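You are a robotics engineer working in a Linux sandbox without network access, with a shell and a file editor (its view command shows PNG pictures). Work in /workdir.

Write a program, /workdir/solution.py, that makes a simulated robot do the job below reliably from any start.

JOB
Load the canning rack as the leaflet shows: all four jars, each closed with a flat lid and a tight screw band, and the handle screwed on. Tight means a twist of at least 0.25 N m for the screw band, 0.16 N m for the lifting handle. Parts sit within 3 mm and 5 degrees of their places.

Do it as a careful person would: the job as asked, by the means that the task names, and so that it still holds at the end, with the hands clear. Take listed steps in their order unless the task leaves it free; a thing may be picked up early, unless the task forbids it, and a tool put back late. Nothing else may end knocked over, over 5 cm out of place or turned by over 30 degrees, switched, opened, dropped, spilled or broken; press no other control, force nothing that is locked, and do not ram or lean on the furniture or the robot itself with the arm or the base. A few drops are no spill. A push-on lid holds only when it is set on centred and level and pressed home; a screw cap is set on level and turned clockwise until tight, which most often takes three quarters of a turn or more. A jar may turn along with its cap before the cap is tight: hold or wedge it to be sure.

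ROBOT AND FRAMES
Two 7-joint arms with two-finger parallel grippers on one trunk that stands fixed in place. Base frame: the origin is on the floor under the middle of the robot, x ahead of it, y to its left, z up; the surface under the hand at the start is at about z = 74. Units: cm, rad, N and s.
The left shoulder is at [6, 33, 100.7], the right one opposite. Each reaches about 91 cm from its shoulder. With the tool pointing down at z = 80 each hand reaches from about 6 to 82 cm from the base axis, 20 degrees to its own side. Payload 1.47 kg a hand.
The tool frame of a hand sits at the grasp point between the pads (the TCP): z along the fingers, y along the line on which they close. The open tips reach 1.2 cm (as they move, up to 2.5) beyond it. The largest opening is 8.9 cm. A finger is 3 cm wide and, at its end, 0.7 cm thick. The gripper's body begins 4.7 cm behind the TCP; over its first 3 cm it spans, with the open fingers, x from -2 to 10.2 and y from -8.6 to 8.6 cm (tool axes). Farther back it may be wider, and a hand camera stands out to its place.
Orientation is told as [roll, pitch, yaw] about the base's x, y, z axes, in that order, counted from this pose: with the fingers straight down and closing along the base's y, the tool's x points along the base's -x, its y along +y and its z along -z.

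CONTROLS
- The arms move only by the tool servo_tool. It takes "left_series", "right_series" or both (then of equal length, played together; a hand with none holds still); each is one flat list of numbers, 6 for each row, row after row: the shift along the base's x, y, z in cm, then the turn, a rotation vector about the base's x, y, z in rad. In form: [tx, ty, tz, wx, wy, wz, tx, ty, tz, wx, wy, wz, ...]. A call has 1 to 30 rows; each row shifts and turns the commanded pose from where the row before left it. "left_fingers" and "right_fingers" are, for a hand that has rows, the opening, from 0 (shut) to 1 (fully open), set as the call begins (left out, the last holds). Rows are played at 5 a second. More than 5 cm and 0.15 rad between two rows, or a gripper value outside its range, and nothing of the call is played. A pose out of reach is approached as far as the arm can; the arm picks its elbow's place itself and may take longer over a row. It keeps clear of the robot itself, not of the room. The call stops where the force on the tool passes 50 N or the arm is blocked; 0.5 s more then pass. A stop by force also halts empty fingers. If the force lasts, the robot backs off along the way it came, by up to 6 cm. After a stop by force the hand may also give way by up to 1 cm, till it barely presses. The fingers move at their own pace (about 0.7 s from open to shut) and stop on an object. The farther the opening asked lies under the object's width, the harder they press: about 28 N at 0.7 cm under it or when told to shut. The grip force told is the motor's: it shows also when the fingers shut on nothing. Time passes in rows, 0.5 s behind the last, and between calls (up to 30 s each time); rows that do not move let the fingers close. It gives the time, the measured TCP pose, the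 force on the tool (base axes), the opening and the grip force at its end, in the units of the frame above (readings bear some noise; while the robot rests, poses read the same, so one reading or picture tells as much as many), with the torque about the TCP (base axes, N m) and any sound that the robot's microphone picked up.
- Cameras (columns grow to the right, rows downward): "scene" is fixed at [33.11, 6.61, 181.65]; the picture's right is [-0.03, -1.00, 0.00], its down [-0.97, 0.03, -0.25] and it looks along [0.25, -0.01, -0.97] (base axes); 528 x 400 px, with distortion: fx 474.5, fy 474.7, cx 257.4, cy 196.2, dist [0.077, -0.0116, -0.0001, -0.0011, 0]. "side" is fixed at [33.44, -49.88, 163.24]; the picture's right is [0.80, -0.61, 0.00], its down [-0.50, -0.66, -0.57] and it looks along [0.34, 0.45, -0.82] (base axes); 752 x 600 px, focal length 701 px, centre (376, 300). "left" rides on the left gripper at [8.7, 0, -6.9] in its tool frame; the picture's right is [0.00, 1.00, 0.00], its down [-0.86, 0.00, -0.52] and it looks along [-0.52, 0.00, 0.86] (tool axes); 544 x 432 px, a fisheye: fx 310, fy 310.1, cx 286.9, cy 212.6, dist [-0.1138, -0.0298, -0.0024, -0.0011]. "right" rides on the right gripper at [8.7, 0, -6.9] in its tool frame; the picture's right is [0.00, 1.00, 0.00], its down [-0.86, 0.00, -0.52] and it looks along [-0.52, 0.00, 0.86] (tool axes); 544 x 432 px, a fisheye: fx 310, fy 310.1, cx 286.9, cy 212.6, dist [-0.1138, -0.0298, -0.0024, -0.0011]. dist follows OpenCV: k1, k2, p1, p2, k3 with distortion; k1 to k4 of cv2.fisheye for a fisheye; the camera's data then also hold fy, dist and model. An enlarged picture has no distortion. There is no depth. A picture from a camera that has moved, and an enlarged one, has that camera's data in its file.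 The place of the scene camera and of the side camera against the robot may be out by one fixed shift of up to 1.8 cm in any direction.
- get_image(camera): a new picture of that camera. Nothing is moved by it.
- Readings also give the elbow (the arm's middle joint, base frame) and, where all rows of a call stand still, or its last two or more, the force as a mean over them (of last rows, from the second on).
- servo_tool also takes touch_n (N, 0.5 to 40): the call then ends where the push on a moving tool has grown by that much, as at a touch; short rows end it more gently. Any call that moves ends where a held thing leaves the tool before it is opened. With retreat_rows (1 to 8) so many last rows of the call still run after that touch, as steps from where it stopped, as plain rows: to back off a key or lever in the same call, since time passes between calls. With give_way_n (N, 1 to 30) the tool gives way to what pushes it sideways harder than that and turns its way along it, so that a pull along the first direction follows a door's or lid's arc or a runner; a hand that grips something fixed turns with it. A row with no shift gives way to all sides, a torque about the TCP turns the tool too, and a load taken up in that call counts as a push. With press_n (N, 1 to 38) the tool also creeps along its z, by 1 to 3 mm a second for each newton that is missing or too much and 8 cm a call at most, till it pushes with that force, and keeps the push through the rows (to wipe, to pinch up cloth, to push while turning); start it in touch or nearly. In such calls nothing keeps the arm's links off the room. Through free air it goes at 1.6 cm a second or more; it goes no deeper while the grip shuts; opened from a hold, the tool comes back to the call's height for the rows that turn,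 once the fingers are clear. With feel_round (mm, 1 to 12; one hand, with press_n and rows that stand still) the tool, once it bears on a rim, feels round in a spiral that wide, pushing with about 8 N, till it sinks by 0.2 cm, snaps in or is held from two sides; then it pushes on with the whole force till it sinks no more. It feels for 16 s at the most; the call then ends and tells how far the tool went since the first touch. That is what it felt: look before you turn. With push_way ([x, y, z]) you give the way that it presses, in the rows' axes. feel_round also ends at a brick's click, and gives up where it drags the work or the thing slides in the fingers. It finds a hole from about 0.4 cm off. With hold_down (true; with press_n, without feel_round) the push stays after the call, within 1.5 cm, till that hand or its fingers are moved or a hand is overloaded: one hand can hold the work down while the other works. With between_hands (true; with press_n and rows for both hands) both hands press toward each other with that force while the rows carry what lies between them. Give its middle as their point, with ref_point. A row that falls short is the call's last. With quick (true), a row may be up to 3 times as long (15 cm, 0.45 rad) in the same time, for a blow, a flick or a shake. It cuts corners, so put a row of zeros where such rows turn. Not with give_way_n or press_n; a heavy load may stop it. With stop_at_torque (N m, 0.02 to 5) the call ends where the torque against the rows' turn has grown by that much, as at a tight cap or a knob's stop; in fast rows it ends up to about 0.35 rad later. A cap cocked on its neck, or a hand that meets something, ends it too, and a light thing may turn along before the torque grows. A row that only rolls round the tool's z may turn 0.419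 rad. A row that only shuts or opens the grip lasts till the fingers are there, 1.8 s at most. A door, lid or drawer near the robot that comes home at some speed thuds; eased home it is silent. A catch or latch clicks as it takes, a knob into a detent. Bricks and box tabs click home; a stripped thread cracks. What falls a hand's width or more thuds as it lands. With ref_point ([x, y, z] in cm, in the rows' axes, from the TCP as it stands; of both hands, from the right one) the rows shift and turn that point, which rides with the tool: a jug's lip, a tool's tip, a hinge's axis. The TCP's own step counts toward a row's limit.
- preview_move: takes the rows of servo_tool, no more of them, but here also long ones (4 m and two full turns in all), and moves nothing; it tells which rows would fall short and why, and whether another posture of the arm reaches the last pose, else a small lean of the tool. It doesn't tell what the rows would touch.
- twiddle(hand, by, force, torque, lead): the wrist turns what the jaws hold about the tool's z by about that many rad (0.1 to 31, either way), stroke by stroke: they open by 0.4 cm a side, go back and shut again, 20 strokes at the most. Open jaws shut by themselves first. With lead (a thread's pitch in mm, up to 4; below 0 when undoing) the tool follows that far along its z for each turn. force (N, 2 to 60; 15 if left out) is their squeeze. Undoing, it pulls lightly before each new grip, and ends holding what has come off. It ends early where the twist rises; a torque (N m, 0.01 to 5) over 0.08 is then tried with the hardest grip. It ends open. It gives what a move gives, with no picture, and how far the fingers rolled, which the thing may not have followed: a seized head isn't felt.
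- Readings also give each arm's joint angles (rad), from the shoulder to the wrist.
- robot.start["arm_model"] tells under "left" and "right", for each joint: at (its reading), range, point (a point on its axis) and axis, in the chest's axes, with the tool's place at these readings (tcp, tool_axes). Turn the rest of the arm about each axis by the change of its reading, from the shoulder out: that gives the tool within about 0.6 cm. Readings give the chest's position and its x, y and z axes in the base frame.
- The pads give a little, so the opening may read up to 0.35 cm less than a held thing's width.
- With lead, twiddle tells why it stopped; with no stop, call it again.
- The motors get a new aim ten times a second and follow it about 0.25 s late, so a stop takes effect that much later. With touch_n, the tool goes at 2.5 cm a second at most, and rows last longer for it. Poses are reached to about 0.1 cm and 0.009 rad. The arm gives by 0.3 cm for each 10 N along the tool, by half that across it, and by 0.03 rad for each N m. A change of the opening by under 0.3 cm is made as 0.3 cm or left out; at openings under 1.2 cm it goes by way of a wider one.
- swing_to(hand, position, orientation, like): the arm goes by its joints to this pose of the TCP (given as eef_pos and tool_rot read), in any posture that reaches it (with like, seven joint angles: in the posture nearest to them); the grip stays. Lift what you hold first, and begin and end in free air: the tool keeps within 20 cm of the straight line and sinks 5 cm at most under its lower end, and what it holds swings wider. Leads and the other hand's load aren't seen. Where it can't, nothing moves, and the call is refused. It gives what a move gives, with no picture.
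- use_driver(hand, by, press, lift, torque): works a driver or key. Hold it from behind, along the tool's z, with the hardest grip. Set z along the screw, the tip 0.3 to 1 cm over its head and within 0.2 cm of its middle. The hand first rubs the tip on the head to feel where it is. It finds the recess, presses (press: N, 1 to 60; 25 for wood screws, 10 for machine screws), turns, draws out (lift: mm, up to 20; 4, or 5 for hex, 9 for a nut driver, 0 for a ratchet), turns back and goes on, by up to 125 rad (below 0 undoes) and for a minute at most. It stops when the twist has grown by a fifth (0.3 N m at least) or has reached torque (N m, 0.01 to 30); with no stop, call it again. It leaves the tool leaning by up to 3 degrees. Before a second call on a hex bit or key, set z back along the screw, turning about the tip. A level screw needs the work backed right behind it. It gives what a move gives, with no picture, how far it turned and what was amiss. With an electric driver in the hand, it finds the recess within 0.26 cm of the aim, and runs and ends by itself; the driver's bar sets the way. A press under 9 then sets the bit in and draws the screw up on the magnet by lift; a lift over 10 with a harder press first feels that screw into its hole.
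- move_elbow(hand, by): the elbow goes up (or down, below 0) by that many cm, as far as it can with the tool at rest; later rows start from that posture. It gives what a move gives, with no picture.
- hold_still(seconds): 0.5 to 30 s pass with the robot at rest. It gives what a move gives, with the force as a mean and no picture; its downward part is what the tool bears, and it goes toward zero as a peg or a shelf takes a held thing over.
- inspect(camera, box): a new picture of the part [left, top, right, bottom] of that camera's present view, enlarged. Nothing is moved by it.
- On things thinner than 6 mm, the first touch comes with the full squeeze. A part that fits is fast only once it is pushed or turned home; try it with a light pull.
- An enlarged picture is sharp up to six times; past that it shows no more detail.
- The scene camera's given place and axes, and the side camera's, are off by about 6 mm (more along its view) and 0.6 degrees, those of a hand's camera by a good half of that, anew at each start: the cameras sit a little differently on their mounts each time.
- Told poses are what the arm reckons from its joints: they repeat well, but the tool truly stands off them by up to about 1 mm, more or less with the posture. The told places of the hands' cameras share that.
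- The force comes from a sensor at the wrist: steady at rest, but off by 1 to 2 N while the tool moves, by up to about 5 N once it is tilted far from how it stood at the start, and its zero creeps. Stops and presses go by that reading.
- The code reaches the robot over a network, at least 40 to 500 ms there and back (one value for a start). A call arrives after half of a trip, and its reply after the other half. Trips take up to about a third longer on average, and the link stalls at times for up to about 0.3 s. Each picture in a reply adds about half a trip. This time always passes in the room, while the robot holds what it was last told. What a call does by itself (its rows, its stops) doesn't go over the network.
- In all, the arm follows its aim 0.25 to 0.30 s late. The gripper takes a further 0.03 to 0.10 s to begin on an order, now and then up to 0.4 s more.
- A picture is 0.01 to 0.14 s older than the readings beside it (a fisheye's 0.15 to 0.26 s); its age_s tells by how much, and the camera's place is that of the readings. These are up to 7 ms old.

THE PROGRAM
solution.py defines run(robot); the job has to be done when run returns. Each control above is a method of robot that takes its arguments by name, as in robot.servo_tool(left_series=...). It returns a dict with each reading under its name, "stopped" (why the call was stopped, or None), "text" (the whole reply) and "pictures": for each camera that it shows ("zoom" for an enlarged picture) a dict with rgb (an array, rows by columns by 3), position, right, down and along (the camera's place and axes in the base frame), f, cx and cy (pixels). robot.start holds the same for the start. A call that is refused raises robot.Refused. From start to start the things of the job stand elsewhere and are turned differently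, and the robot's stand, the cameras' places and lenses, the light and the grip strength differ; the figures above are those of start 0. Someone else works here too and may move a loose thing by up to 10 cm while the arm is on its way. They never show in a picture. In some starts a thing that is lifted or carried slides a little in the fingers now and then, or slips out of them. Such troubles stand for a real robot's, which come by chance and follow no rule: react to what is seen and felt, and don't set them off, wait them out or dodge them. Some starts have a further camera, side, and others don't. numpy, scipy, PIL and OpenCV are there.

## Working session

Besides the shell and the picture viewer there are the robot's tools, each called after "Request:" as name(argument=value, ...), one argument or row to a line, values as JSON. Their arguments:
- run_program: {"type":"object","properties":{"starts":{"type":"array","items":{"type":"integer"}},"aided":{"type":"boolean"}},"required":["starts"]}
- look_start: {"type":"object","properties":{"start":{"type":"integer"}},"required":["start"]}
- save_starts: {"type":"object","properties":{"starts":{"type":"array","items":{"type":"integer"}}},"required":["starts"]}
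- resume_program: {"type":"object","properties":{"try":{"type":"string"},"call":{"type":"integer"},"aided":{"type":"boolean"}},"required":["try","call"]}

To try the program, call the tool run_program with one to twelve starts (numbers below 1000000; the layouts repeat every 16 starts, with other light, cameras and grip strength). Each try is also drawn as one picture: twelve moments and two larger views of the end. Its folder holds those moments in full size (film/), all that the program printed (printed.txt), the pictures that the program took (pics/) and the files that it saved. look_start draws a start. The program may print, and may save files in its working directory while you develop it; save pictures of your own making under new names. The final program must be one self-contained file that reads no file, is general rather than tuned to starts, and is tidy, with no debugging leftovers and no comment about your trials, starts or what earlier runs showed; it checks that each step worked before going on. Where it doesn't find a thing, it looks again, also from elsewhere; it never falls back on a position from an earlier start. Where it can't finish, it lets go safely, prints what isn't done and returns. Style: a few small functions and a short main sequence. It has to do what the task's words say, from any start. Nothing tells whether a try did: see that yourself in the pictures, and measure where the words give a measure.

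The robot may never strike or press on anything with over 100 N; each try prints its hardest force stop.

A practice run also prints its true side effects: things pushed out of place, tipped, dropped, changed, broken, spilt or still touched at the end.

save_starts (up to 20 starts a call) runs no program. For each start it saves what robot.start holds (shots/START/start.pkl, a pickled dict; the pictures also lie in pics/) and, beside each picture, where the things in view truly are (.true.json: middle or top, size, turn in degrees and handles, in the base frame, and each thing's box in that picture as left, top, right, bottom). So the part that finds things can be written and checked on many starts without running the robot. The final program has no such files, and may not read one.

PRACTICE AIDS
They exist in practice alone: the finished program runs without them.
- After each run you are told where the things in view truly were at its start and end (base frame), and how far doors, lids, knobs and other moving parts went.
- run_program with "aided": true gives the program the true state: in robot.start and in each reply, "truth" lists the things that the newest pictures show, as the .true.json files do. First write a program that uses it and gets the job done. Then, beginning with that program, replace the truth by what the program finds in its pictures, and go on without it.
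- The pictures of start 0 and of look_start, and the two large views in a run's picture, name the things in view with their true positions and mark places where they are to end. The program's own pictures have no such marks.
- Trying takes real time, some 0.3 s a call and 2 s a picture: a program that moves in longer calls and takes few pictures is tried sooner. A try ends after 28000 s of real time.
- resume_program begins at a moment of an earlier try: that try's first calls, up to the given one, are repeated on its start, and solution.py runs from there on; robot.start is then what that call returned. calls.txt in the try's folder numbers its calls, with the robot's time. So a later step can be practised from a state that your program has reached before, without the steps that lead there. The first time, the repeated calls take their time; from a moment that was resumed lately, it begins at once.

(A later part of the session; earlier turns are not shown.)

View /workdir/v/a.png

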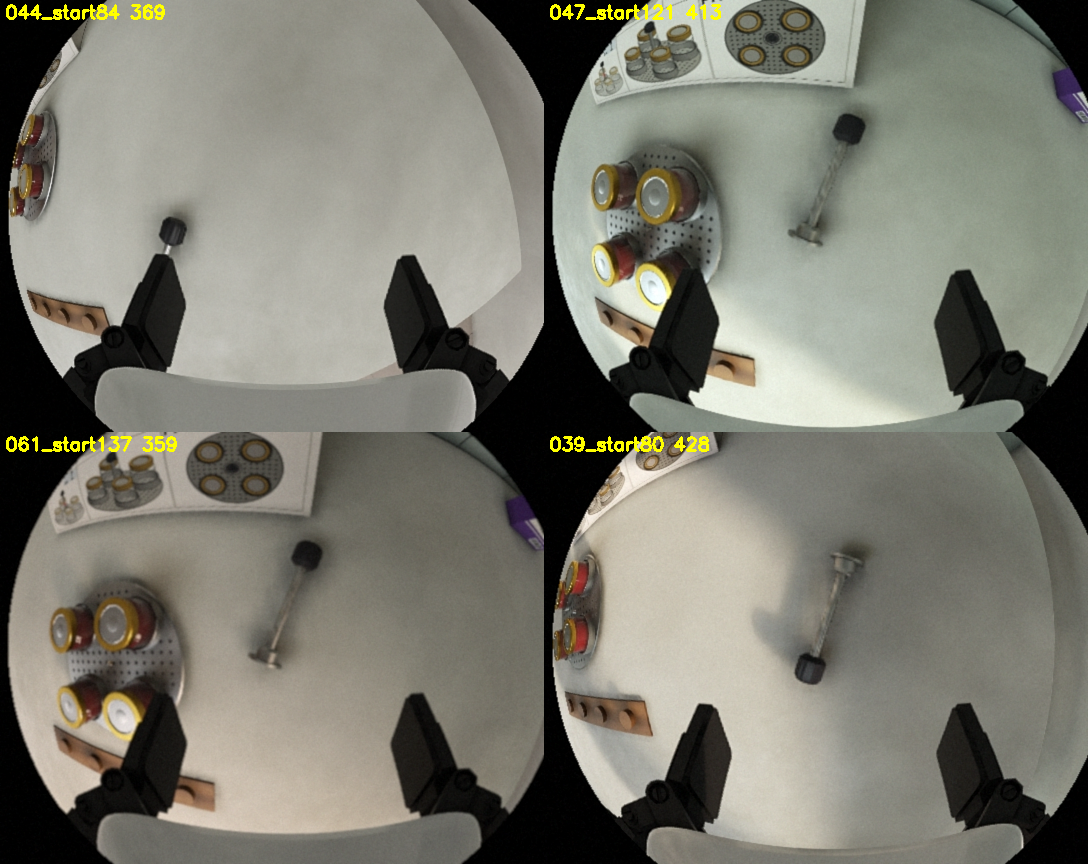

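```bash
cd /workdir && wc -l dev/main.py && sed -n 1,330p dev/main.py
```

```text
946 dev/main.py
"""Load the canning rack: four jars, four flat lids, four screw bands, then the lifting handle."""
from collections import namedtuple

import cv2
import numpy as np
from scipy.ndimage import gaussian_filter1d, map_coordinates, maximum_filter
from scipy.optimize import least_squares
from scipy.spatial import cKDTree
from scipy.spatial.transform import Rotation as Rot

TABLE = 74.0
PEGS = TABLE + 2.0             # the lids lie on the pegs of a wooden stand
PLATE = TABLE + 0.9            # top of the rack's plate
PITCH = 1.245                  # of the holes in that plate
JAR_TOP = PLATE + 6.6          # mouth of a jar that stands in its cup
LEAN = 0.45                    # the fingers lean outward: more reach, and the camera looks down
WEDGE = 0.28, 5.0              # tilt and sideways push that jam a jar in its cup
CAMERA = np.array([8.7, 0.0, -6.9])
MIDDLE = np.array([60.0, 0.0, TABLE])
HOME = np.diag([-1.0, 1.0, -1.0])
UP = np.array([0.0, 0.0, 1.0])
STILL = [0.0] * 6

# bite: height of the fingertips over the part's underside; wide, shut: finger openings;
# rest: height of its underside on the rack before it is screwed; over: the same just before it is lowered;
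# proud: how far above its rest the lowering may end
Part = namedtuple("Part", "name width height bite wide shut rest over proud")
JAR = Part("canning jar", 5.55, 6.6, 2.9, 7.4, 0.0, PLATE, PLATE + 2.8, 0.8)
LID = Part("flat lid", 4.45, 0.4, -0.55, 6.0, 4.0, JAR_TOP - 0.2, JAR_TOP + 1.4, 0.9)
BAND = Part("screw band", 5.3, 1.4, 0.2, 6.8, 0.0, JAR_TOP - 0.5, JAR_TOP + 1.6, 0.4)
HANDLE = Part("lifting handle", 2.95, 13.3, 10.4, 4.8, 0.0, PLATE + 0.45, PLATE + 2.6, 0.7)

# face: radii between which the top has the part's tint; rings: radii of its edges; least: score that counts;
# top, held: circles (see fit_circles) seen from above, and in the fingers; slide: how far it may slip in them
Look = namedtuple("Look", "face rings least top held slide")
LOOKS = {
    JAR: Look((0, 1.6), (1.9,), 0.6, [(1.9, 6.6, 0)], [(1.95, 6.6, 1), (2.05, 5.72, -1)], 0.3),
    LID: Look((1.0, 2.2), (1.87, 2.28), 0.58, [(1.87, 0.4, 0)], [(1.87, 0.4, 0), (2.23, 0.3, 0)], 0.0),
    BAND: Look((2.05, 2.55), (1.92, 2.66), 0.55, [(1.92, 1.4, 0), (2.66, 1.4, 0)],
               [(1.92, 1.35, 0), (2.7, 1.3, -1), (2.7, 0, 1)], 0.3),
    HANDLE: Look((0, 1.2), (1.4,), 0.62, [(1.4, 13.3, 0)], [(1.9, 0.2, 0), (1.1, 0.4, 1)], 0.0),
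}

# a part on its side: height of its axis, distances along that from its middle to its foot and to the grip, width there
Lying = namedtuple("Lying", "axis foot grip width")
LYING = {JAR: Lying(2.6, -3.0, 0.2, 5.55), HANDLE: Lying(1.8, -5.9, 1.7, 1.0)}


class Trouble(Exception):
    """A step did not work."""


# ---------------------------------------------------------------- geometry

def turn(axis, angle):
    return Rot.from_rotvec(np.asarray(axis, float) * angle).as_matrix()


def way(heading):
    return np.array([np.cos(heading), np.sin(heading), 0.0])


def bearing(v):
    return np.arctan2(v[1], v[0])


def apart(a, b):
    return np.hypot(a[0] - b[0], a[1] - b[1])


def at(p, z):
    return np.array([p[0], p[1], z], float)


def line_distance(p, a, b):
    """Distance on the table from the point p to the stretch from a to b."""
    p, stretch = (p - a)[:2], (b - a)[:2]
    return apart(p, stretch * np.clip(p @ stretch / max(stretch @ stretch, 1e-9), 0, 1))


def attitude(heading, lean):
    """Tool axes with the camera toward the heading and the fingers leaning that way."""
    return turn(UP, heading) @ turn([0, 1, 0], -lean) @ np.diag([1.0, -1.0, -1.0])


def rows_through(poses, step):
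    """Rows for servo_tool that lead from the first pose through the others and come to rest."""
    rows = []
    for (p0, R0), (p1, R1) in zip(poses, poses[1:]):
        row = np.r_[p1 - p0, Rot.from_matrix(R1 @ R0.T).as_rotvec()]
        count = int(np.ceil(max(np.linalg.norm(row[:3]) / step, np.linalg.norm(row[3:]) / 0.14, 1e-6)))
        rows += [row / count] * count
    return rows + [STILL]


def grasp_pose(part, base, heading, lean=LEAN):
    """Tool pose that puts the low corners of the fingertips beside an upright part."""
    tip = np.interp(part.width, [3, 4.5, 5.4, 7], [2.45, 2.33, 2.2, 1.85])
    ahead = 1.5 * np.cos(lean) - tip * np.sin(lean) - 0.4
    z = max(base[2] + part.bite, TABLE) + tip * np.cos(lean) + 1.5 * np.sin(lean)
    return at(base, z) + ahead * way(heading), attitude(heading, lean)


def lying_grips(part, middle, heading, outward, shift):
    """Tool poses and widths on a lying part: the grip by which it can be stood up, then ever farther-reaching ones."""
    lying = LYING[part]
    along, across = outward + (heading - outward + np.array([np.pi / 2, 0])) % np.pi - np.pi / 2
    near = middle + (shift * way(along) if part is HANDLE else lying.grip * way(heading))
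    grips = [(middle + lying.grip * way(heading), attitude(heading, -LEAN), lying.width)]
    grips += [(near, turn(way(outward - np.pi / 2), lean) @ attitude(along, 0), lying.width) for lean in (0, 0.15, 0.3)]
    for lean in 0.5, 0.8, 1.0:
        grips += [(near, attitude(along, lean), lying.width)]
        grips += [(near, attitude(across, lean), part.height)] * (part is JAR)
    for point, R, width in grips:
        tips = -2.45 * R[2, 2] + 1.5 * abs(R[2, 0]) + 2.2 * abs(R[2, 1])
        yield point + R[:, 2] * (tips - 1.45) / R[2, 2], R, width


# ---------------------------------------------------------------- seeing

class View:
    """A picture and its camera, put right by the small shift and turn of the camera's mount."""

    def __init__(self, picture, mount=STILL):
        axes = np.array([picture["right"], picture["down"], picture["along"]], float)
        self.picture = picture
        self.position = picture["position"] + np.array(mount[:3]) @ axes
        self.axes = Rot.from_rotvec(mount[3:]).as_matrix().T @ axes

    def project(self, points):
        lens = self.picture
        x, y, z = np.moveaxis((points - self.position) @ self.axes.T, -1, 0)
        k, off = lens.get("dist", [0] * 5), np.hypot(x, y) + 1e-9
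        if lens.get("model") == "fisheye":
            angle = np.arctan2(off, z)
            scale = angle * np.polyval([*k[3::-1], 1], np.minimum(angle, 1.2) ** 2) / off
            u, v = x * scale, y * scale
        else:
            u, v = x / z, y / z
            r2 = np.minimum(u * u + v * v, 2)
            scale = np.polyval([k[4], k[1], k[0], 1], r2)
            u, v = (u * scale + 2 * k[2] * u * v + k[3] * (r2 + 2 * u * u),
                    v * scale + 2 * k[3] * u * v + k[2] * (r2 + 2 * v * v))
        return np.stack([lens["f"] * u + lens["cx"], lens.get("fy", lens["f"]) * v + lens["cy"]], -1)

    def colours(self, points):
        """The colours seen at a two-dimensional array of points, scaled so that the table is a middle grey."""
        rgb = self.picture["rgb"]
        sample = rgb[::8, ::8].reshape(-1, 3)
        grey = np.median(sample[sample.min(-1) > 0.5 * np.percentile(sample, 70)], axis=0)
        seen = cv2.remap(rgb, np.float32(self.project(points)), None, cv2.INTER_CUBIC, borderValue=grey.tolist())
        return np.float32(seen * (128 / grey))

    def light(self, points):
        return np.log(self.colours(points).mean(-1) + 10)


def level_grid(centre, half, step):
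    """Points of a level square round the centre, rows along x and columns along y."""
    count = round(half / step)
    i, j = np.mgrid[-count:count + 1, -count:count + 1] * step
    return centre + np.stack([i, j, 0 * i], -1)


def peaks(score, grid, spacing, least):
    """Places of the local maxima of a score over a grid, the best first."""
    tops = (score == maximum_filter(score, spacing)) & (score > least)
    tops[[0, -1]] = tops[:, [0, -1]] = False
    i, j = np.nonzero(tops)
    places, values, step = grid[i, j], score[i, j], grid[1, 0, 0] - grid[0, 0, 0]
    for axis, (di, dj) in enumerate(np.eye(2, dtype=int)):
        before, after = score[i - di, j - dj], score[i + di, j + dj]
        places[:, axis] += step * (after - before) / (2 * (2 * values - before - after) + 1e-9)
    return places[np.argsort(-values)]


def ring_mean(image, inner, outer, step):
    """For each pixel, the mean of the image between two distances from it."""
    distance = np.linalg.norm(level_grid(np.zeros(3), outer, step), axis=-1)
    ring = np.float32((distance >= inner) & (distance <= outer))
    return cv2.filter2D(np.float32(image), -1, ring / ring.sum(), borderType=cv2.BORDER_CONSTANT)


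def roundness(colours, radius):
    """For each pixel, how well the edges at that many pixels from it run round it (-1 to 1)."""
    image = cv2.GaussianBlur(np.sqrt(colours), (0, 0), 1.0)
    slope = sum(unit * part for unit, part in zip((1, 1j), np.gradient(image, axis=(0, 1))))
    field = (slope ** 2).sum(-1) / ((abs(slope) ** 2).sum(-1) + 0.02)
    i, j = np.mgrid[-int(radius) - 2:int(radius) + 3, -int(radius) - 2:int(radius) + 3]
    ring = np.maximum(1.2 - abs(np.hypot(i, j) - radius), 0)
    kernel = ring * np.exp(2j * np.arctan2(j, i)) / ring.sum()
    return sum(cv2.filter2D(np.float32(f(field)), -1, f(kernel), borderType=cv2.BORDER_CONSTANT)
               for f in (np.real, np.imag))


def tint(colours, part):
    """Where a picture has the colour of that kind of part: jam red, gold, steel grey or black."""
    red, green, blue = np.moveaxis(colours, -1, 0)
    if part is JAR:
        return red - green > 0.38 * (red + 10)
    if part is BAND:
        return (green - blue > 0.34 * (green + 10)) & (red > green)
    if part is LID:
        return (red - blue < 0.2 * (red + 10)) & (green > 30)
    return (colours.max(-1) < 45) & (red - blue < 10)


def spots(view, part, centre, half, least, step=0.1):
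    """Undersides of the upright parts of one kind that rest at the centre's height, the clearest first."""
    grid = level_grid(centre + part.height * UP, half + 3, step)
    colours = view.colours(grid)
    share = ring_mean(tint(colours, part), *LOOKS[part].face, step)
    edges = np.mean([roundness(colours, radius / step) for radius in LOOKS[part].rings], axis=0)
    return list(peaks(edges + np.minimum(share - 0.85, 0), grid, round(4 / step), least) - part.height * UP)


def fit_circles(view, circles, base, slide=0.0):
    """Refine a part's place by its circles; returns the place and how clear the circles are there.

    A circle is a radius, a height and the half that is seen: the near one (1), the far one (-1) or both (0).
    """
    facing = bearing(view.position - base)
    rims = np.array([[*way(angle + facing), *(radius * way(angle + facing) + height * UP)]
                     for radius, height, half in circles
                     for angle in np.arange(0, 2 * np.pi, 0.1 / radius) if half * np.cos(angle) >= 0])
    normals, offsets, place, stiff = rims[:, :3], rims[:, 3:], np.array(base, float), 0.3 / (slide + 1e-6)
    for width in (0.16, 0.12, 0.1, 0.08, 0.08, 0.08, 0.08, 0.08):
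        span = np.linspace(-2.5, 2.5, 21) * width
        profiles = np.sqrt(view.colours(place + offsets[:, None] + span[:, None] * normals[:, None]))
        energy = (np.gradient(profiles, span, axis=1) ** 2).sum(-1) * np.exp(-(span / width) ** 2 / 2)
        weight = np.sqrt(energy.mean(1) / (energy.mean(1) + 10))
        misses = 1.3 * (energy @ span) / (energy.sum(1) + 1e-6)
        rays = place + offsets - view.position
        effect = np.c_[normals[:, :2], -(rays * normals).sum(1) / rays[:, 2]]
        place += np.linalg.lstsq(np.r_[effect * weight[:, None], [stiff * UP]],
                                 np.r_[misses * weight, stiff * (base[2] - place[2])], rcond=None)[0]
    return place, weight.mean()


def held_place(view, part, guess):
    """Where the underside of the part in the fingers is; it may have slid along them."""
    look, along = LOOKS[part], way(bearing(view.position - guess))
    fits = [fit_circles(view, look.held, guess + shift * along, look.slide) for shift in np.linspace(-0.75, 0.75, 7)]
    return max(fits, key=lambda fit: fit[1] - 0.03 * apart(fit[0], guess))[0]


def lid_level(view, place):
    """The height of a loose lid: on its peg if the stand's wood shows round it, else on the table."""
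    ring = np.array([[radius * way(angle) for angle in np.arange(0, 6.2, 0.1)] for radius in (2.8, 3.1, 3.4)])
    return PEGS if tint(view.colours(at(place, PEGS - 1) + ring), LID).mean() < 0.62 else TABLE


def upside_down(view, place):
    """True if the lid there shows its white lining inside a darker rim."""
    rings = np.array([[radius * way(angle) for angle in np.arange(0, 6.2, 0.1)] for radius in (1.4, 2.05)])
    lining, rim = np.median(view.light(place + 0.3 * UP + rings), axis=1)
    return lining > rim + 0.3


def clear_heading(view, place, rack, outward):
    """The heading near outward at which both fingers come down beside a flat part on the bare table."""
    headings = outward + np.linspace(-1.3, 1.3, 27)
    tips = np.array([[ahead, side * far, 0.8] for ahead in (-1, 0, 1) for side in (1, -1) for far in (2.9, 3.4, 3.9)])
    beside = at(place, TABLE) + np.array([tips @ turn(UP, heading).T for heading in headings])
    blocked = ~tint(view.colours(beside), LID) | (np.linalg.norm(beside - rack, axis=-1) < 10.4)
    return headings[np.argmin(gaussian_filter1d(blocked.mean(1), 2) + 0.02 * abs(headings - outward))]


def lying_handles(view, centre, half):
    """Dark knobs with a straight, bright rod on them, the clearest first: each handle's middle and heading."""
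    grid = level_grid(at(centre, TABLE + 1.6), half, 0.15)
    dark = np.clip((75 - view.colours(grid).max(-1)) / 30, 0, 1)
    blobs = ring_mean(dark, 0, 1.7, 0.15) - 2 * ring_mean(dark, 2.5, 3.2, 0.15)
    headings = np.arange(0, 2 * np.pi, 0.02)
    fan = np.multiply.outer(np.exp(1j * headings), np.linspace(2.6, 8.4, 20)[:, None] + 1j * np.linspace(-1.6, 1.6, 33))
    strips = np.stack([fan.real, fan.imag, 0 * fan.real], -1).reshape(len(fan), -1, 3)
    found = []
    for knob in peaks(cv2.GaussianBlur(blobs, (0, 0), 1.5), grid, 21, 0.48):
        light = view.light(knob + strips).reshape(fan.shape)
        middle, left, right = light[..., 11:22], light[..., :1], light[..., -1:]
        contrast = (abs(middle - (left + right) / 2) - abs(left - right) / 2).mean(-1) * (middle.mean(-1) > 3.8)
        rod = np.percentile(contrast, 30, axis=1)
        edges = abs(np.median(np.gradient(light, axis=2), axis=1))
        sharp = gaussian_filter1d(np.sqrt(edges[:, 9:16].mean(1) * edges[:, 17:24].mean(1)), 2, mode="wrap")
        if rod.max() > 0.1:
            heading = headings[np.argmax(sharp * (np.cos(headings - headings[rod.argmax()]) > 0.98))]
            found.append((knob + 5.9 * way(heading), heading + np.pi))
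    return found


def lying_jars(view, centre, half):
    """Jam-red patches, each matched with the outline of a lying jar: its middle and the heading of its mouth."""
    grid = level_grid(at(centre, TABLE + 3.2), half, 0.15)
    red, green, blue = np.moveaxis(view.colours(grid), -1, 0)
    jam = np.clip(8 * (red - green - abs(green - blue)) / (red + 10) - 0.5, 0, 1)
    jam = cv2.morphologyEx(jam, cv2.MORPH_CLOSE, np.ones((5, 5)))
    headings = np.arange(0, 2 * np.pi, 0.1)
    turned = np.multiply.outer(np.exp(-1j * headings), level_grid(np.zeros(3), 4, 0.15) @ [1, 1j, 0])
    outlines = abs(turned.imag) < np.interp(turned.real, [-2.9, -2.8, 1.6, 2.1, 2.6, 2.7], [0, 2.5, 2.5, 1.8, 1.8, 0])
    found = []
    for middle in peaks(cv2.GaussianBlur(jam, (0, 0), 11), grid, 31, 0.55):
        patch = cv2.getRectSubPix(jam, (67, 67), tuple((middle - grid[0, 0])[1::-1] / 0.15))
        scores = [cv2.matchTemplate(patch, outline, cv2.TM_CCOEFF_NORMED).max() for outline in np.float32(outlines)]
        found.append((middle, headings[np.argmax(scores)]))
    return found


def clutter(view):
    """Points of the table at which the picture shows the edge of something."""
    grid = level_grid(MIDDLE, 62, 0.4)
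    return grid[np.hypot(*np.gradient(cv2.GaussianBlur(view.light(grid), (0, 0), 1))) > 0.04][:, :2]


def rack_outline(view):
    """The middle of the rack's round plate, or None."""
    grid = level_grid(at(MIDDLE, PLATE), 50, 0.25)
    return next(iter(peaks(roundness(view.colours(grid), 10.15 / 0.25), grid, 41, 0.46)), None)


def hole_grid(view, guess, trust=0.0):
    """Match the rack's grid of holes: its middle and turn, the holes' steps in the grid and their places."""
    grid = level_grid(at(guess, PLATE), 21, 0.06)
    hole = cv2.GaussianBlur(np.float32(np.hypot(*np.mgrid[-8:9, -8:9]) > 3.7), (0, 0), 0.9)
    holes = peaks(np.pad(cv2.matchTemplate(view.light(grid), hole, cv2.TM_CCOEFF_NORMED), 8), grid, 9, 0.85)
    z = holes @ [1, 1j, 0]
    pitches = PITCH * np.outer(np.linspace(0.92, 1.08, 13), np.exp(1j * np.arange(0, np.pi / 2, 0.01)))
    turned = z / pitches.reshape(-1, 1)
    waves = np.array([np.exp(2j * np.pi * f(turned)).sum(-1) for f in (np.real, np.imag)])
    best = np.argmax(abs(waves).sum(0))
    steps = turned[best] - np.angle(waves[:, best]) @ [1, 1j] / (2 * np.pi)
```

```bash
cd /workdir && sed -n 330,660p dev/main.py
```

```text
    steps = turned[best] - np.angle(waves[:, best]) @ [1, 1j] / (2 * np.pi)
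    good = abs(steps - np.round(steps)) < 0.2
    if good.sum() < 15:
        return None
    steps, z = np.round(steps[good]), z[good]
    pitch = np.vdot(steps - steps.mean(), z - z.mean()) / (len(z) * steps.var())
    # the middle is the node that has the plate's edge round it and no holes on it or beyond that edge
    nodes = np.round(np.median(steps.real) + 1j * np.median(steps.imag)) + [1, 1j] @ np.mgrid[-7:8, -7:8].reshape(2, -1)
    middles = z.mean() + pitch * (nodes - steps.mean())
    pixels = [(f(middles) - grid[0, 0, k]) / 0.12 for k, f in enumerate((np.real, np.imag))]
    score = map_coordinates(roundness(view.colours(grid[::2, ::2]), 8.15 * abs(pitch) / 0.12), pixels, order=1)
    score -= 0.05 * (abs(abs(steps - nodes[:, None]) - 4) > 3.4).sum(-1)
    score += trust * (abs(middles - complex(*guess[:2])) < 0.5)
    second, node = np.argsort(score)[-2:]
    if score[node] < score[second] + 0.08:
        return None
    return np.array([middles[node].real, middles[node].imag, PLATE]), np.angle(pitch), steps - nodes[node], holes[good]


def camera_mount(pictures, guess):
    """Work out how a hand's camera sits on its mount from views of the rack's holes; None if they don't agree."""
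    grids = [hole_grid(View(picture), guess) for picture in pictures]
    if any(grid is None or apart(grid[0], grids[0][0]) > 2.5 for grid in grids):
        return None
    middle, yaw = grids[0][:2]
    # unknowns: the rack's place and turn, the mount, and the arm's own small error in each picture
    spread = np.r_[9, 9, 1, 0.25, 0.25, 0.4, [0.004] * 3, ([0.05] * 3 + [0.0015] * 3) * len(pictures)]

    def misfit(scaled):
        errors, x = [scaled], scaled * spread
        for picture, (_, own_yaw, steps, holes), sag in zip(pictures, grids, x[9:].reshape(-1, 6)):
            z = PITCH * steps * np.exp(1j * (yaw + x[2] + np.pi / 2 * np.round((own_yaw - yaw) * 2 / np.pi)))
            model = middle + np.c_[x[0] + z.real, x[1] + z.imag, 0 * z.real]
            pixels = View(picture, x[3:9] + sag).project(model) - View(picture).project(holes)
            errors.append(np.arcsinh(pixels.ravel() / 0.3))
        return np.concatenate(errors)
    return (least_squares(misfit, 0 * spread).x * spread)[3:9]


# ---------------------------------------------------------------- one arm

class Hand:
    def __init__(self, robot, name):
        self.robot, self.name = robot, name
        self.side = 1 if name == "left" else -1
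        self.shoulder = np.add(robot.start["chest position"], robot.start["arm_model"][name]["point"][1])
        self.mount = np.zeros(6)
        self.span = 64.2                   # from the shoulder to the wrist of the stretched arm
        self.parked = False
        self.read(robot.start)

    def read(self, reply):
        def reading(key):
            return np.array(reply[f"{self.name}_{key}"])
        self.p, self.R = reading("eef_pos"), Rot.from_euler("xyz", reading("tool_rot")).as_matrix() @ HOME
        self.gap, self.gripping = float(reading("finger_gap")), reading("grip_force") > 1.5
        self.force, self.torque = reading("ft_force"), reading("wrist_torque")
        self.roll, self.stopped = self.side * reading("joint angles")[6], reply["stopped"]
        self.flipped = abs(reading("joint angles")[4]) > 1.6    # a wrist that has turned over shortens the reach

    def point(self, hold):
        """Base coordinates of a point given in the tool frame."""
        return self.p + self.R @ hold

    def outward(self, p):
        return bearing(np.subtract(p[:2], self.shoulder[:2]))

    def reaches(self, p, R):
        """True if the wrist stays short of the stretched arm's length."""
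        arm = p - 24.7 * R[:, 2] - self.shoulder
        along = arm @ R[:, 2]
        return np.hypot(along, np.linalg.norm(arm - along * R[:, 2]) - 7.6) < self.span

    def lean_for(self, part, *bases):
        """The least lean at which the hand can grip the part at all these places, or None."""
        for lean in (LEAN, 0.55, 0.65, 0.8):
            poses = [grasp_pose(part, base, self.outward(base), lean) for base in bases]
            if all(self.reaches(p + rise * UP, R) for p, R in poses for rise in (0, 4)):
                return lean
        return None

    def swivel(self, part, base):
        """How far to either side of outward the hand can turn with the part there in its fingers."""
        for half in 1.4, 1.2, 1.0, 0.8, 0.6:
            if all(self.reaches(*grasp_pose(part, base + UP, self.outward(base) + end)) for end in (half, -half)):
                return half
        return 0.45

    def tipping(self, part, base, tilt, wish):
        """Ways to tip a part toward the wished side: the merit, this hand, its heading and the hinge along that."""
        for offset in np.linspace(-1, 1, 21):
            heading = self.outward(base) + offset
            p, R = grasp_pose(part, base + UP, heading)
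            for hinge in way(heading), -way(heading):
                toward = np.cross(hinge, UP)
                able = all(self.reaches(p + 6 * tip * toward, turn(hinge, tip) @ turn(UP, end) @ R)
                           for tip in (0, tilt + 0.05) for end in (0.3, -0.45))
                yield 9 * able + tilt * toward @ wish - 0.03 * (abs(offset) + self.parked), self, heading, hinge

    def play(self, rows, gap=None, **how):
        """Run rows; True if nothing stopped them."""
        if gap is not None:
            how[self.name + "_fingers"] = min(float(gap) / 8.9, 1.0)
        for first in range(0, len(rows), 30):
            how[self.name + "_series"] = np.ravel(rows[first:first + 30]).astype(float).tolist()
            self.read(self.robot.servo_tool(**how))
            if self.stopped:
                break
        return not self.stopped

    def move(self, *poses, step=4.0, **how):
        """Go through the poses, and on from the nearest one if the arm falls behind; True if it arrived."""
        for _ in range(3):
            if not self.play(rows_through([(self.p, self.R), *poses], step), **how):
                return False
            distances = [np.linalg.norm(p - self.p) for p, _ in poses]
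            if distances[-1] < 0.6:
                return True
            poses = poses[np.argmin(distances):]
        if self.reaches(*poses[-1]) and not self.flipped:
            self.span -= 1
        return False

    def swing(self, p, R):
        """Go to a pose in a posture whose wrist is not wound up."""
        roll = (bearing(R[:, 0]) - self.outward(p) + np.pi) % (2 * np.pi) - np.pi
        like = np.array([-self.side * self.outward(p), 0.1, 0.0, 1.9, 0.0, 1.0, self.side * roll])
        self.read(self.robot.swing_to(hand=self.name, position=p.tolist(), like=like.tolist(),
                                      orientation=Rot.from_matrix(R @ HOME).as_euler("xyz").tolist()))

    def lower(self, depth):
        """Go down gently, till a touch."""
        self.play([[0, 0, -0.2, 0, 0, 0]] * int(np.ceil(max(depth, 0.2) / 0.2)), touch_n=3)

    def press(self, rows, force, **how):
        return self.play(rows, press_n=force, push_way=[0, 0, -1], **how)

    def close_on(self, above, p, R, shut, short=0.0):
        """Come down to a pose, or to a touch at most that far short of it, and shut the fingers; True if it did."""
        self.move((at(p, above), R))
        down = self.move((p, R), step=0.5, touch_n=8) or self.p[2] < p[2] + short and self.play([[0, 0, 0.1, 0, 0, 0]])
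        return down and apart(self.p, p) < 1 and self.play([STILL], gap=shut)

    def holds(self, width, slack=0.4):
        return self.gripping and width - 0.4 < self.gap < width + slack

    def let_go(self, width):
        self.play([STILL] * 3 + [[0, 0, 1.5, 0, 0, 0]] * 2, gap=max(width + 1.3, self.gap + 0.8 * self.gripping))

    def look(self):
        return View(self.robot.get_image(camera=self.name)["pictures"][self.name], self.mount)


# ---------------------------------------------------------------- the job

class Job:
    def __init__(self, robot):
        self.robot = robot
        self.hands = Hand(robot, "left"), Hand(robot, "right")
        self.floor = TABLE + 13.5          # height at which an empty hand clears everything
        self.rack, self.yaw, self.clutter = None, 0.0, None
        self.misses = 0                    # failed grips in a row
        self.loose = {part: [] for part in LOOKS}
        self.fitted = {part: [] for part in LOOKS}

    # ---- getting about

    def nearest_hand(self, p):
        return min(self.hands, key=lambda hand: apart(hand.shoulder, p))

    def place_of(self, part, cup):
        offset = 0 if part is HANDLE else 6.63 * way(self.yaw + np.pi / 4 + cup * np.pi / 2)
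        return at(self.rack + offset, part.rest)

    def jars(self):
        return self.loose[JAR] + [self.place_of(JAR, cup) for cup in self.fitted[JAR]]

    def in_the_open(self, p):
        within = p[0] > 24 and abs(p[1]) < 60 and apart(p, self.nearest_hand(p).shoulder) < 93
        return within and apart(p, self.rack) > 11.5

    def park(self, hand):
        if hand.parked:
            return
        if hand.p[2] < TABLE + 22:
            back = hand.p - 6 * way(hand.outward(hand.p)) * (apart(hand.p, hand.shoulder) > 50)
            hand.move((at(hand.p, max(hand.p[2], self.floor)), hand.R), (at(back, TABLE + 25), hand.R))
        hand.swing(np.array([42.0, 48.0 * hand.side, TABLE + 32]), attitude(0.3 * hand.side, LEAN))
        hand.parked = True

    def make_room(self, hand):
        self.park(self.hands[hand is self.hands[0]])
        hand.parked = False

    def travel(self, hand, p, R, gap):
        """Take the empty hand to a pose, over everything on the table."""
        if hand.flipped:
            self.park(hand)
        self.make_room(hand)
        hand.move((at(hand.p, max(hand.p[2], self.floor)), hand.R), (p, R), gap=gap)
        if hand.stopped:
            raise Trouble(f"the {hand.name} hand's way was blocked")

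    def look_down(self, hand, point, gap, heading=None, lean=LEAN, rise=0.0):
        """A view from straight above the point."""
        R = attitude(hand.outward(point) if heading is None else heading, lean)
        self.travel(hand, at(point - R @ CAMERA, self.floor + rise), R, gap)
        return hand.look()

    # ---- finding things

    def outlooks(self):
        """Ever new views of the table: from the fixed cameras, then from the hands, and all that once more."""
        for _ in range(2):
            for camera in [name for name in ("scene", "side") if name in self.robot.start["pictures"]]:
                for hand in self.hands:
                    self.park(hand)
                view = View(self.robot.get_image(camera=camera)["pictures"][camera])
                rack = rack_outline(view)
                if rack is not None and self.rack is not None and apart(rack, self.rack) < 4:
                    view.position += self.rack - rack
                if camera == "scene":
                    self.clutter = cKDTree(clutter(view))
                yield view
            for point in [62, -20], [62, 20], [56, 44], [56, -44], [42, -10]:
                yield self.look_down(self.nearest_hand(point), at(point, TABLE), 8.9, 0.0, 0.55, 17)

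    def calibrate(self, hand):
        """Learn how the hand's camera sits from three views of the rack; True if that worked."""
        out = hand.outward(self.rack)
        point = self.rack - max(apart(self.rack, hand.shoulder) - 68, 3) * way(out)
        pictures = [self.look_down(hand, point + 4 * offset * way(out + np.pi / 2), 8.9, out + offset, rise=1).picture
                    for offset in (-0.9, 0.0, 0.9)]
        mount = camera_mount(pictures, self.rack)
        if mount is not None:
            hand.mount = mount
        return mount is not None and self.find_rack(View(pictures[1], mount))

    def survey(self):
        """Find the rack, set up both hands' cameras on it and find the loose parts."""
        for view in self.outlooks():
            self.rack = rack_outline(view)
            if self.rack is not None and all(self.calibrate(hand) for hand in self.hands):
                break
        else:
            raise Trouble("the rack was not found")
        for part in JAR, LID, BAND:
            self.loose[part] = self.search(part, self.outlooks())

    def upright(self, view, part, centre, half):
        """Rough places of the parts of one kind that the view shows standing in the open."""
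        places = spots(view, part, at(centre, PEGS if part is LID else TABLE), half, LOOKS[part].least, 0.15)
        return [p for p in places if self.in_the_open(p)]

    def fallen(self, view, part, centre, half):
        """Middle and heading of the handles that lie, or of the jars that stand neither in the open nor in a cup."""
        if part is JAR:
            known = self.upright(view, JAR, centre, half) + self.jars()
            return [jar for jar in lying_jars(view, centre, half) if all(apart(jar[0], p) > 3.5 for p in known)]
        return [rod for rod in lying_handles(view, centre, half) if self.in_the_open(rod[0])] if part is HANDLE else []

    def search(self, part, views):
        """Rough places of further loose parts of one kind, from the first of the views that shows any."""
        for view in views:
            places = [p for p, _ in self.fallen(view, part, MIDDLE, 62)] + self.upright(view, part, MIDDLE, 60)
            places = [p for p in places if all(apart(p, known) > 3 for known in self.loose[part])]
            if places:
                return places[:4]
        raise Trouble(f"no {part.name} was found")

    def find_rack(self, view, trust=0.0):
        grid = hole_grid(view, self.rack, trust)
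        if grid is not None:
            self.rack = grid[0]
            self.yaw += (grid[1] - self.yaw + np.pi / 4) % (np.pi / 2) - np.pi / 4
        return grid is not None

    def find(self, view, part, guess):
        """The exact place of a part that is on the rack at the guess, or on the table near it; or None."""
        if self.in_the_open(guess):
            others, places = [p for p in self.loose[part] if apart(p, guess) > 0], []
            for level in (PEGS, TABLE) if part is LID else (TABLE,):
                places = places or [p for p in spots(view, part, at(guess, level), 12, LOOKS[part].least)
                                    if self.in_the_open(p) and all(apart(p, other) > 2.5 for other in others)]
            places = [at(p, lid_level(view, p)) if part is LID else p for p in places]
        else:
            places = [p for p in spots(view, part, guess, 3, 0.42) if apart(p, guess) < 2.5]
        if not places:
            return None
        return fit_circles(view, LOOKS[part].top, min(places, key=lambda p: apart(p, guess)))[0]

    def find_on_rack(self, hand, part, cup, heading=None, lean=LEAN):
        """Look at a part's place on the rack, from higher up if need be; returns where the part is, or None."""
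        for rise in 0, 5:
            view = self.look_down(hand, self.place_of(part, cup), part.wide, heading, lean, rise)
            if self.find_rack(view) or rise:
                seen = self.find(view, part, self.place_of(part, cup))
                if seen is not None:
                    return seen
        return None

    def free_spot(self, start, giver, taker, reach=74, berth=20):
        """A clear place on the table, within the reach of both hands and by the berth away from the rack's middle."""
        grid = np.mgrid[36:77:2.0, -44:45:2.0].reshape(2, -1).T

        def distance(p):
            return np.linalg.norm(grid - p[:2], axis=1)
        crowding = [7 - self.clutter.query(grid)[0], berth - distance(self.rack)]
        crowding += [10 - distance(p) for things in self.loose.values() for p in things]
        strain = [np.max(crowding, axis=0), distance(taker.shoulder) - reach,
                  distance(giver.shoulder) - reach, 52 - distance(giver.shoulder)]
        return at(grid[np.argmin(distance(start) + 30 * np.maximum(strain, 0).sum(axis=0))], TABLE)

    # ---- picking and placing upright parts

    def heading_for(self, hand, part, base, lean):
        """The heading near outward that keeps the fingers off the neighbours."""
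        others = [(p, kind.width / 2) for kind, things in self.loose.items() for p in things
                  if p is not base and p[2] + kind.height > base[2] + part.bite]

        def merit(offset):
            p, R = grasp_pose(part, base, hand.outward(base) + offset, lean)
            fingers = [p + side * R[:, 1] * (part.wide / 2 + 0.6) for side in (1, -1)]
            room = min([apart(finger, q) - radius for finger in fingers for q, radius in others] + [3.0])
            return room - 0.3 * abs(offset) - 9 * (not hand.reaches(p + 2 * UP, R))
        return hand.outward(base) + max(np.arange(-0.75, 0.8, 0.25), key=merit)

    def grip(self, hand, part, base, heading, lean=LEAN, short=0.0):
        """Close on an upright part that was just looked at; True if it is held."""
        p, R = grasp_pose(part, base, heading, lean)
        if hand.close_on(base[2] + part.height + 3.6, p, R, part.shut, short) and hand.holds(part.width):
```

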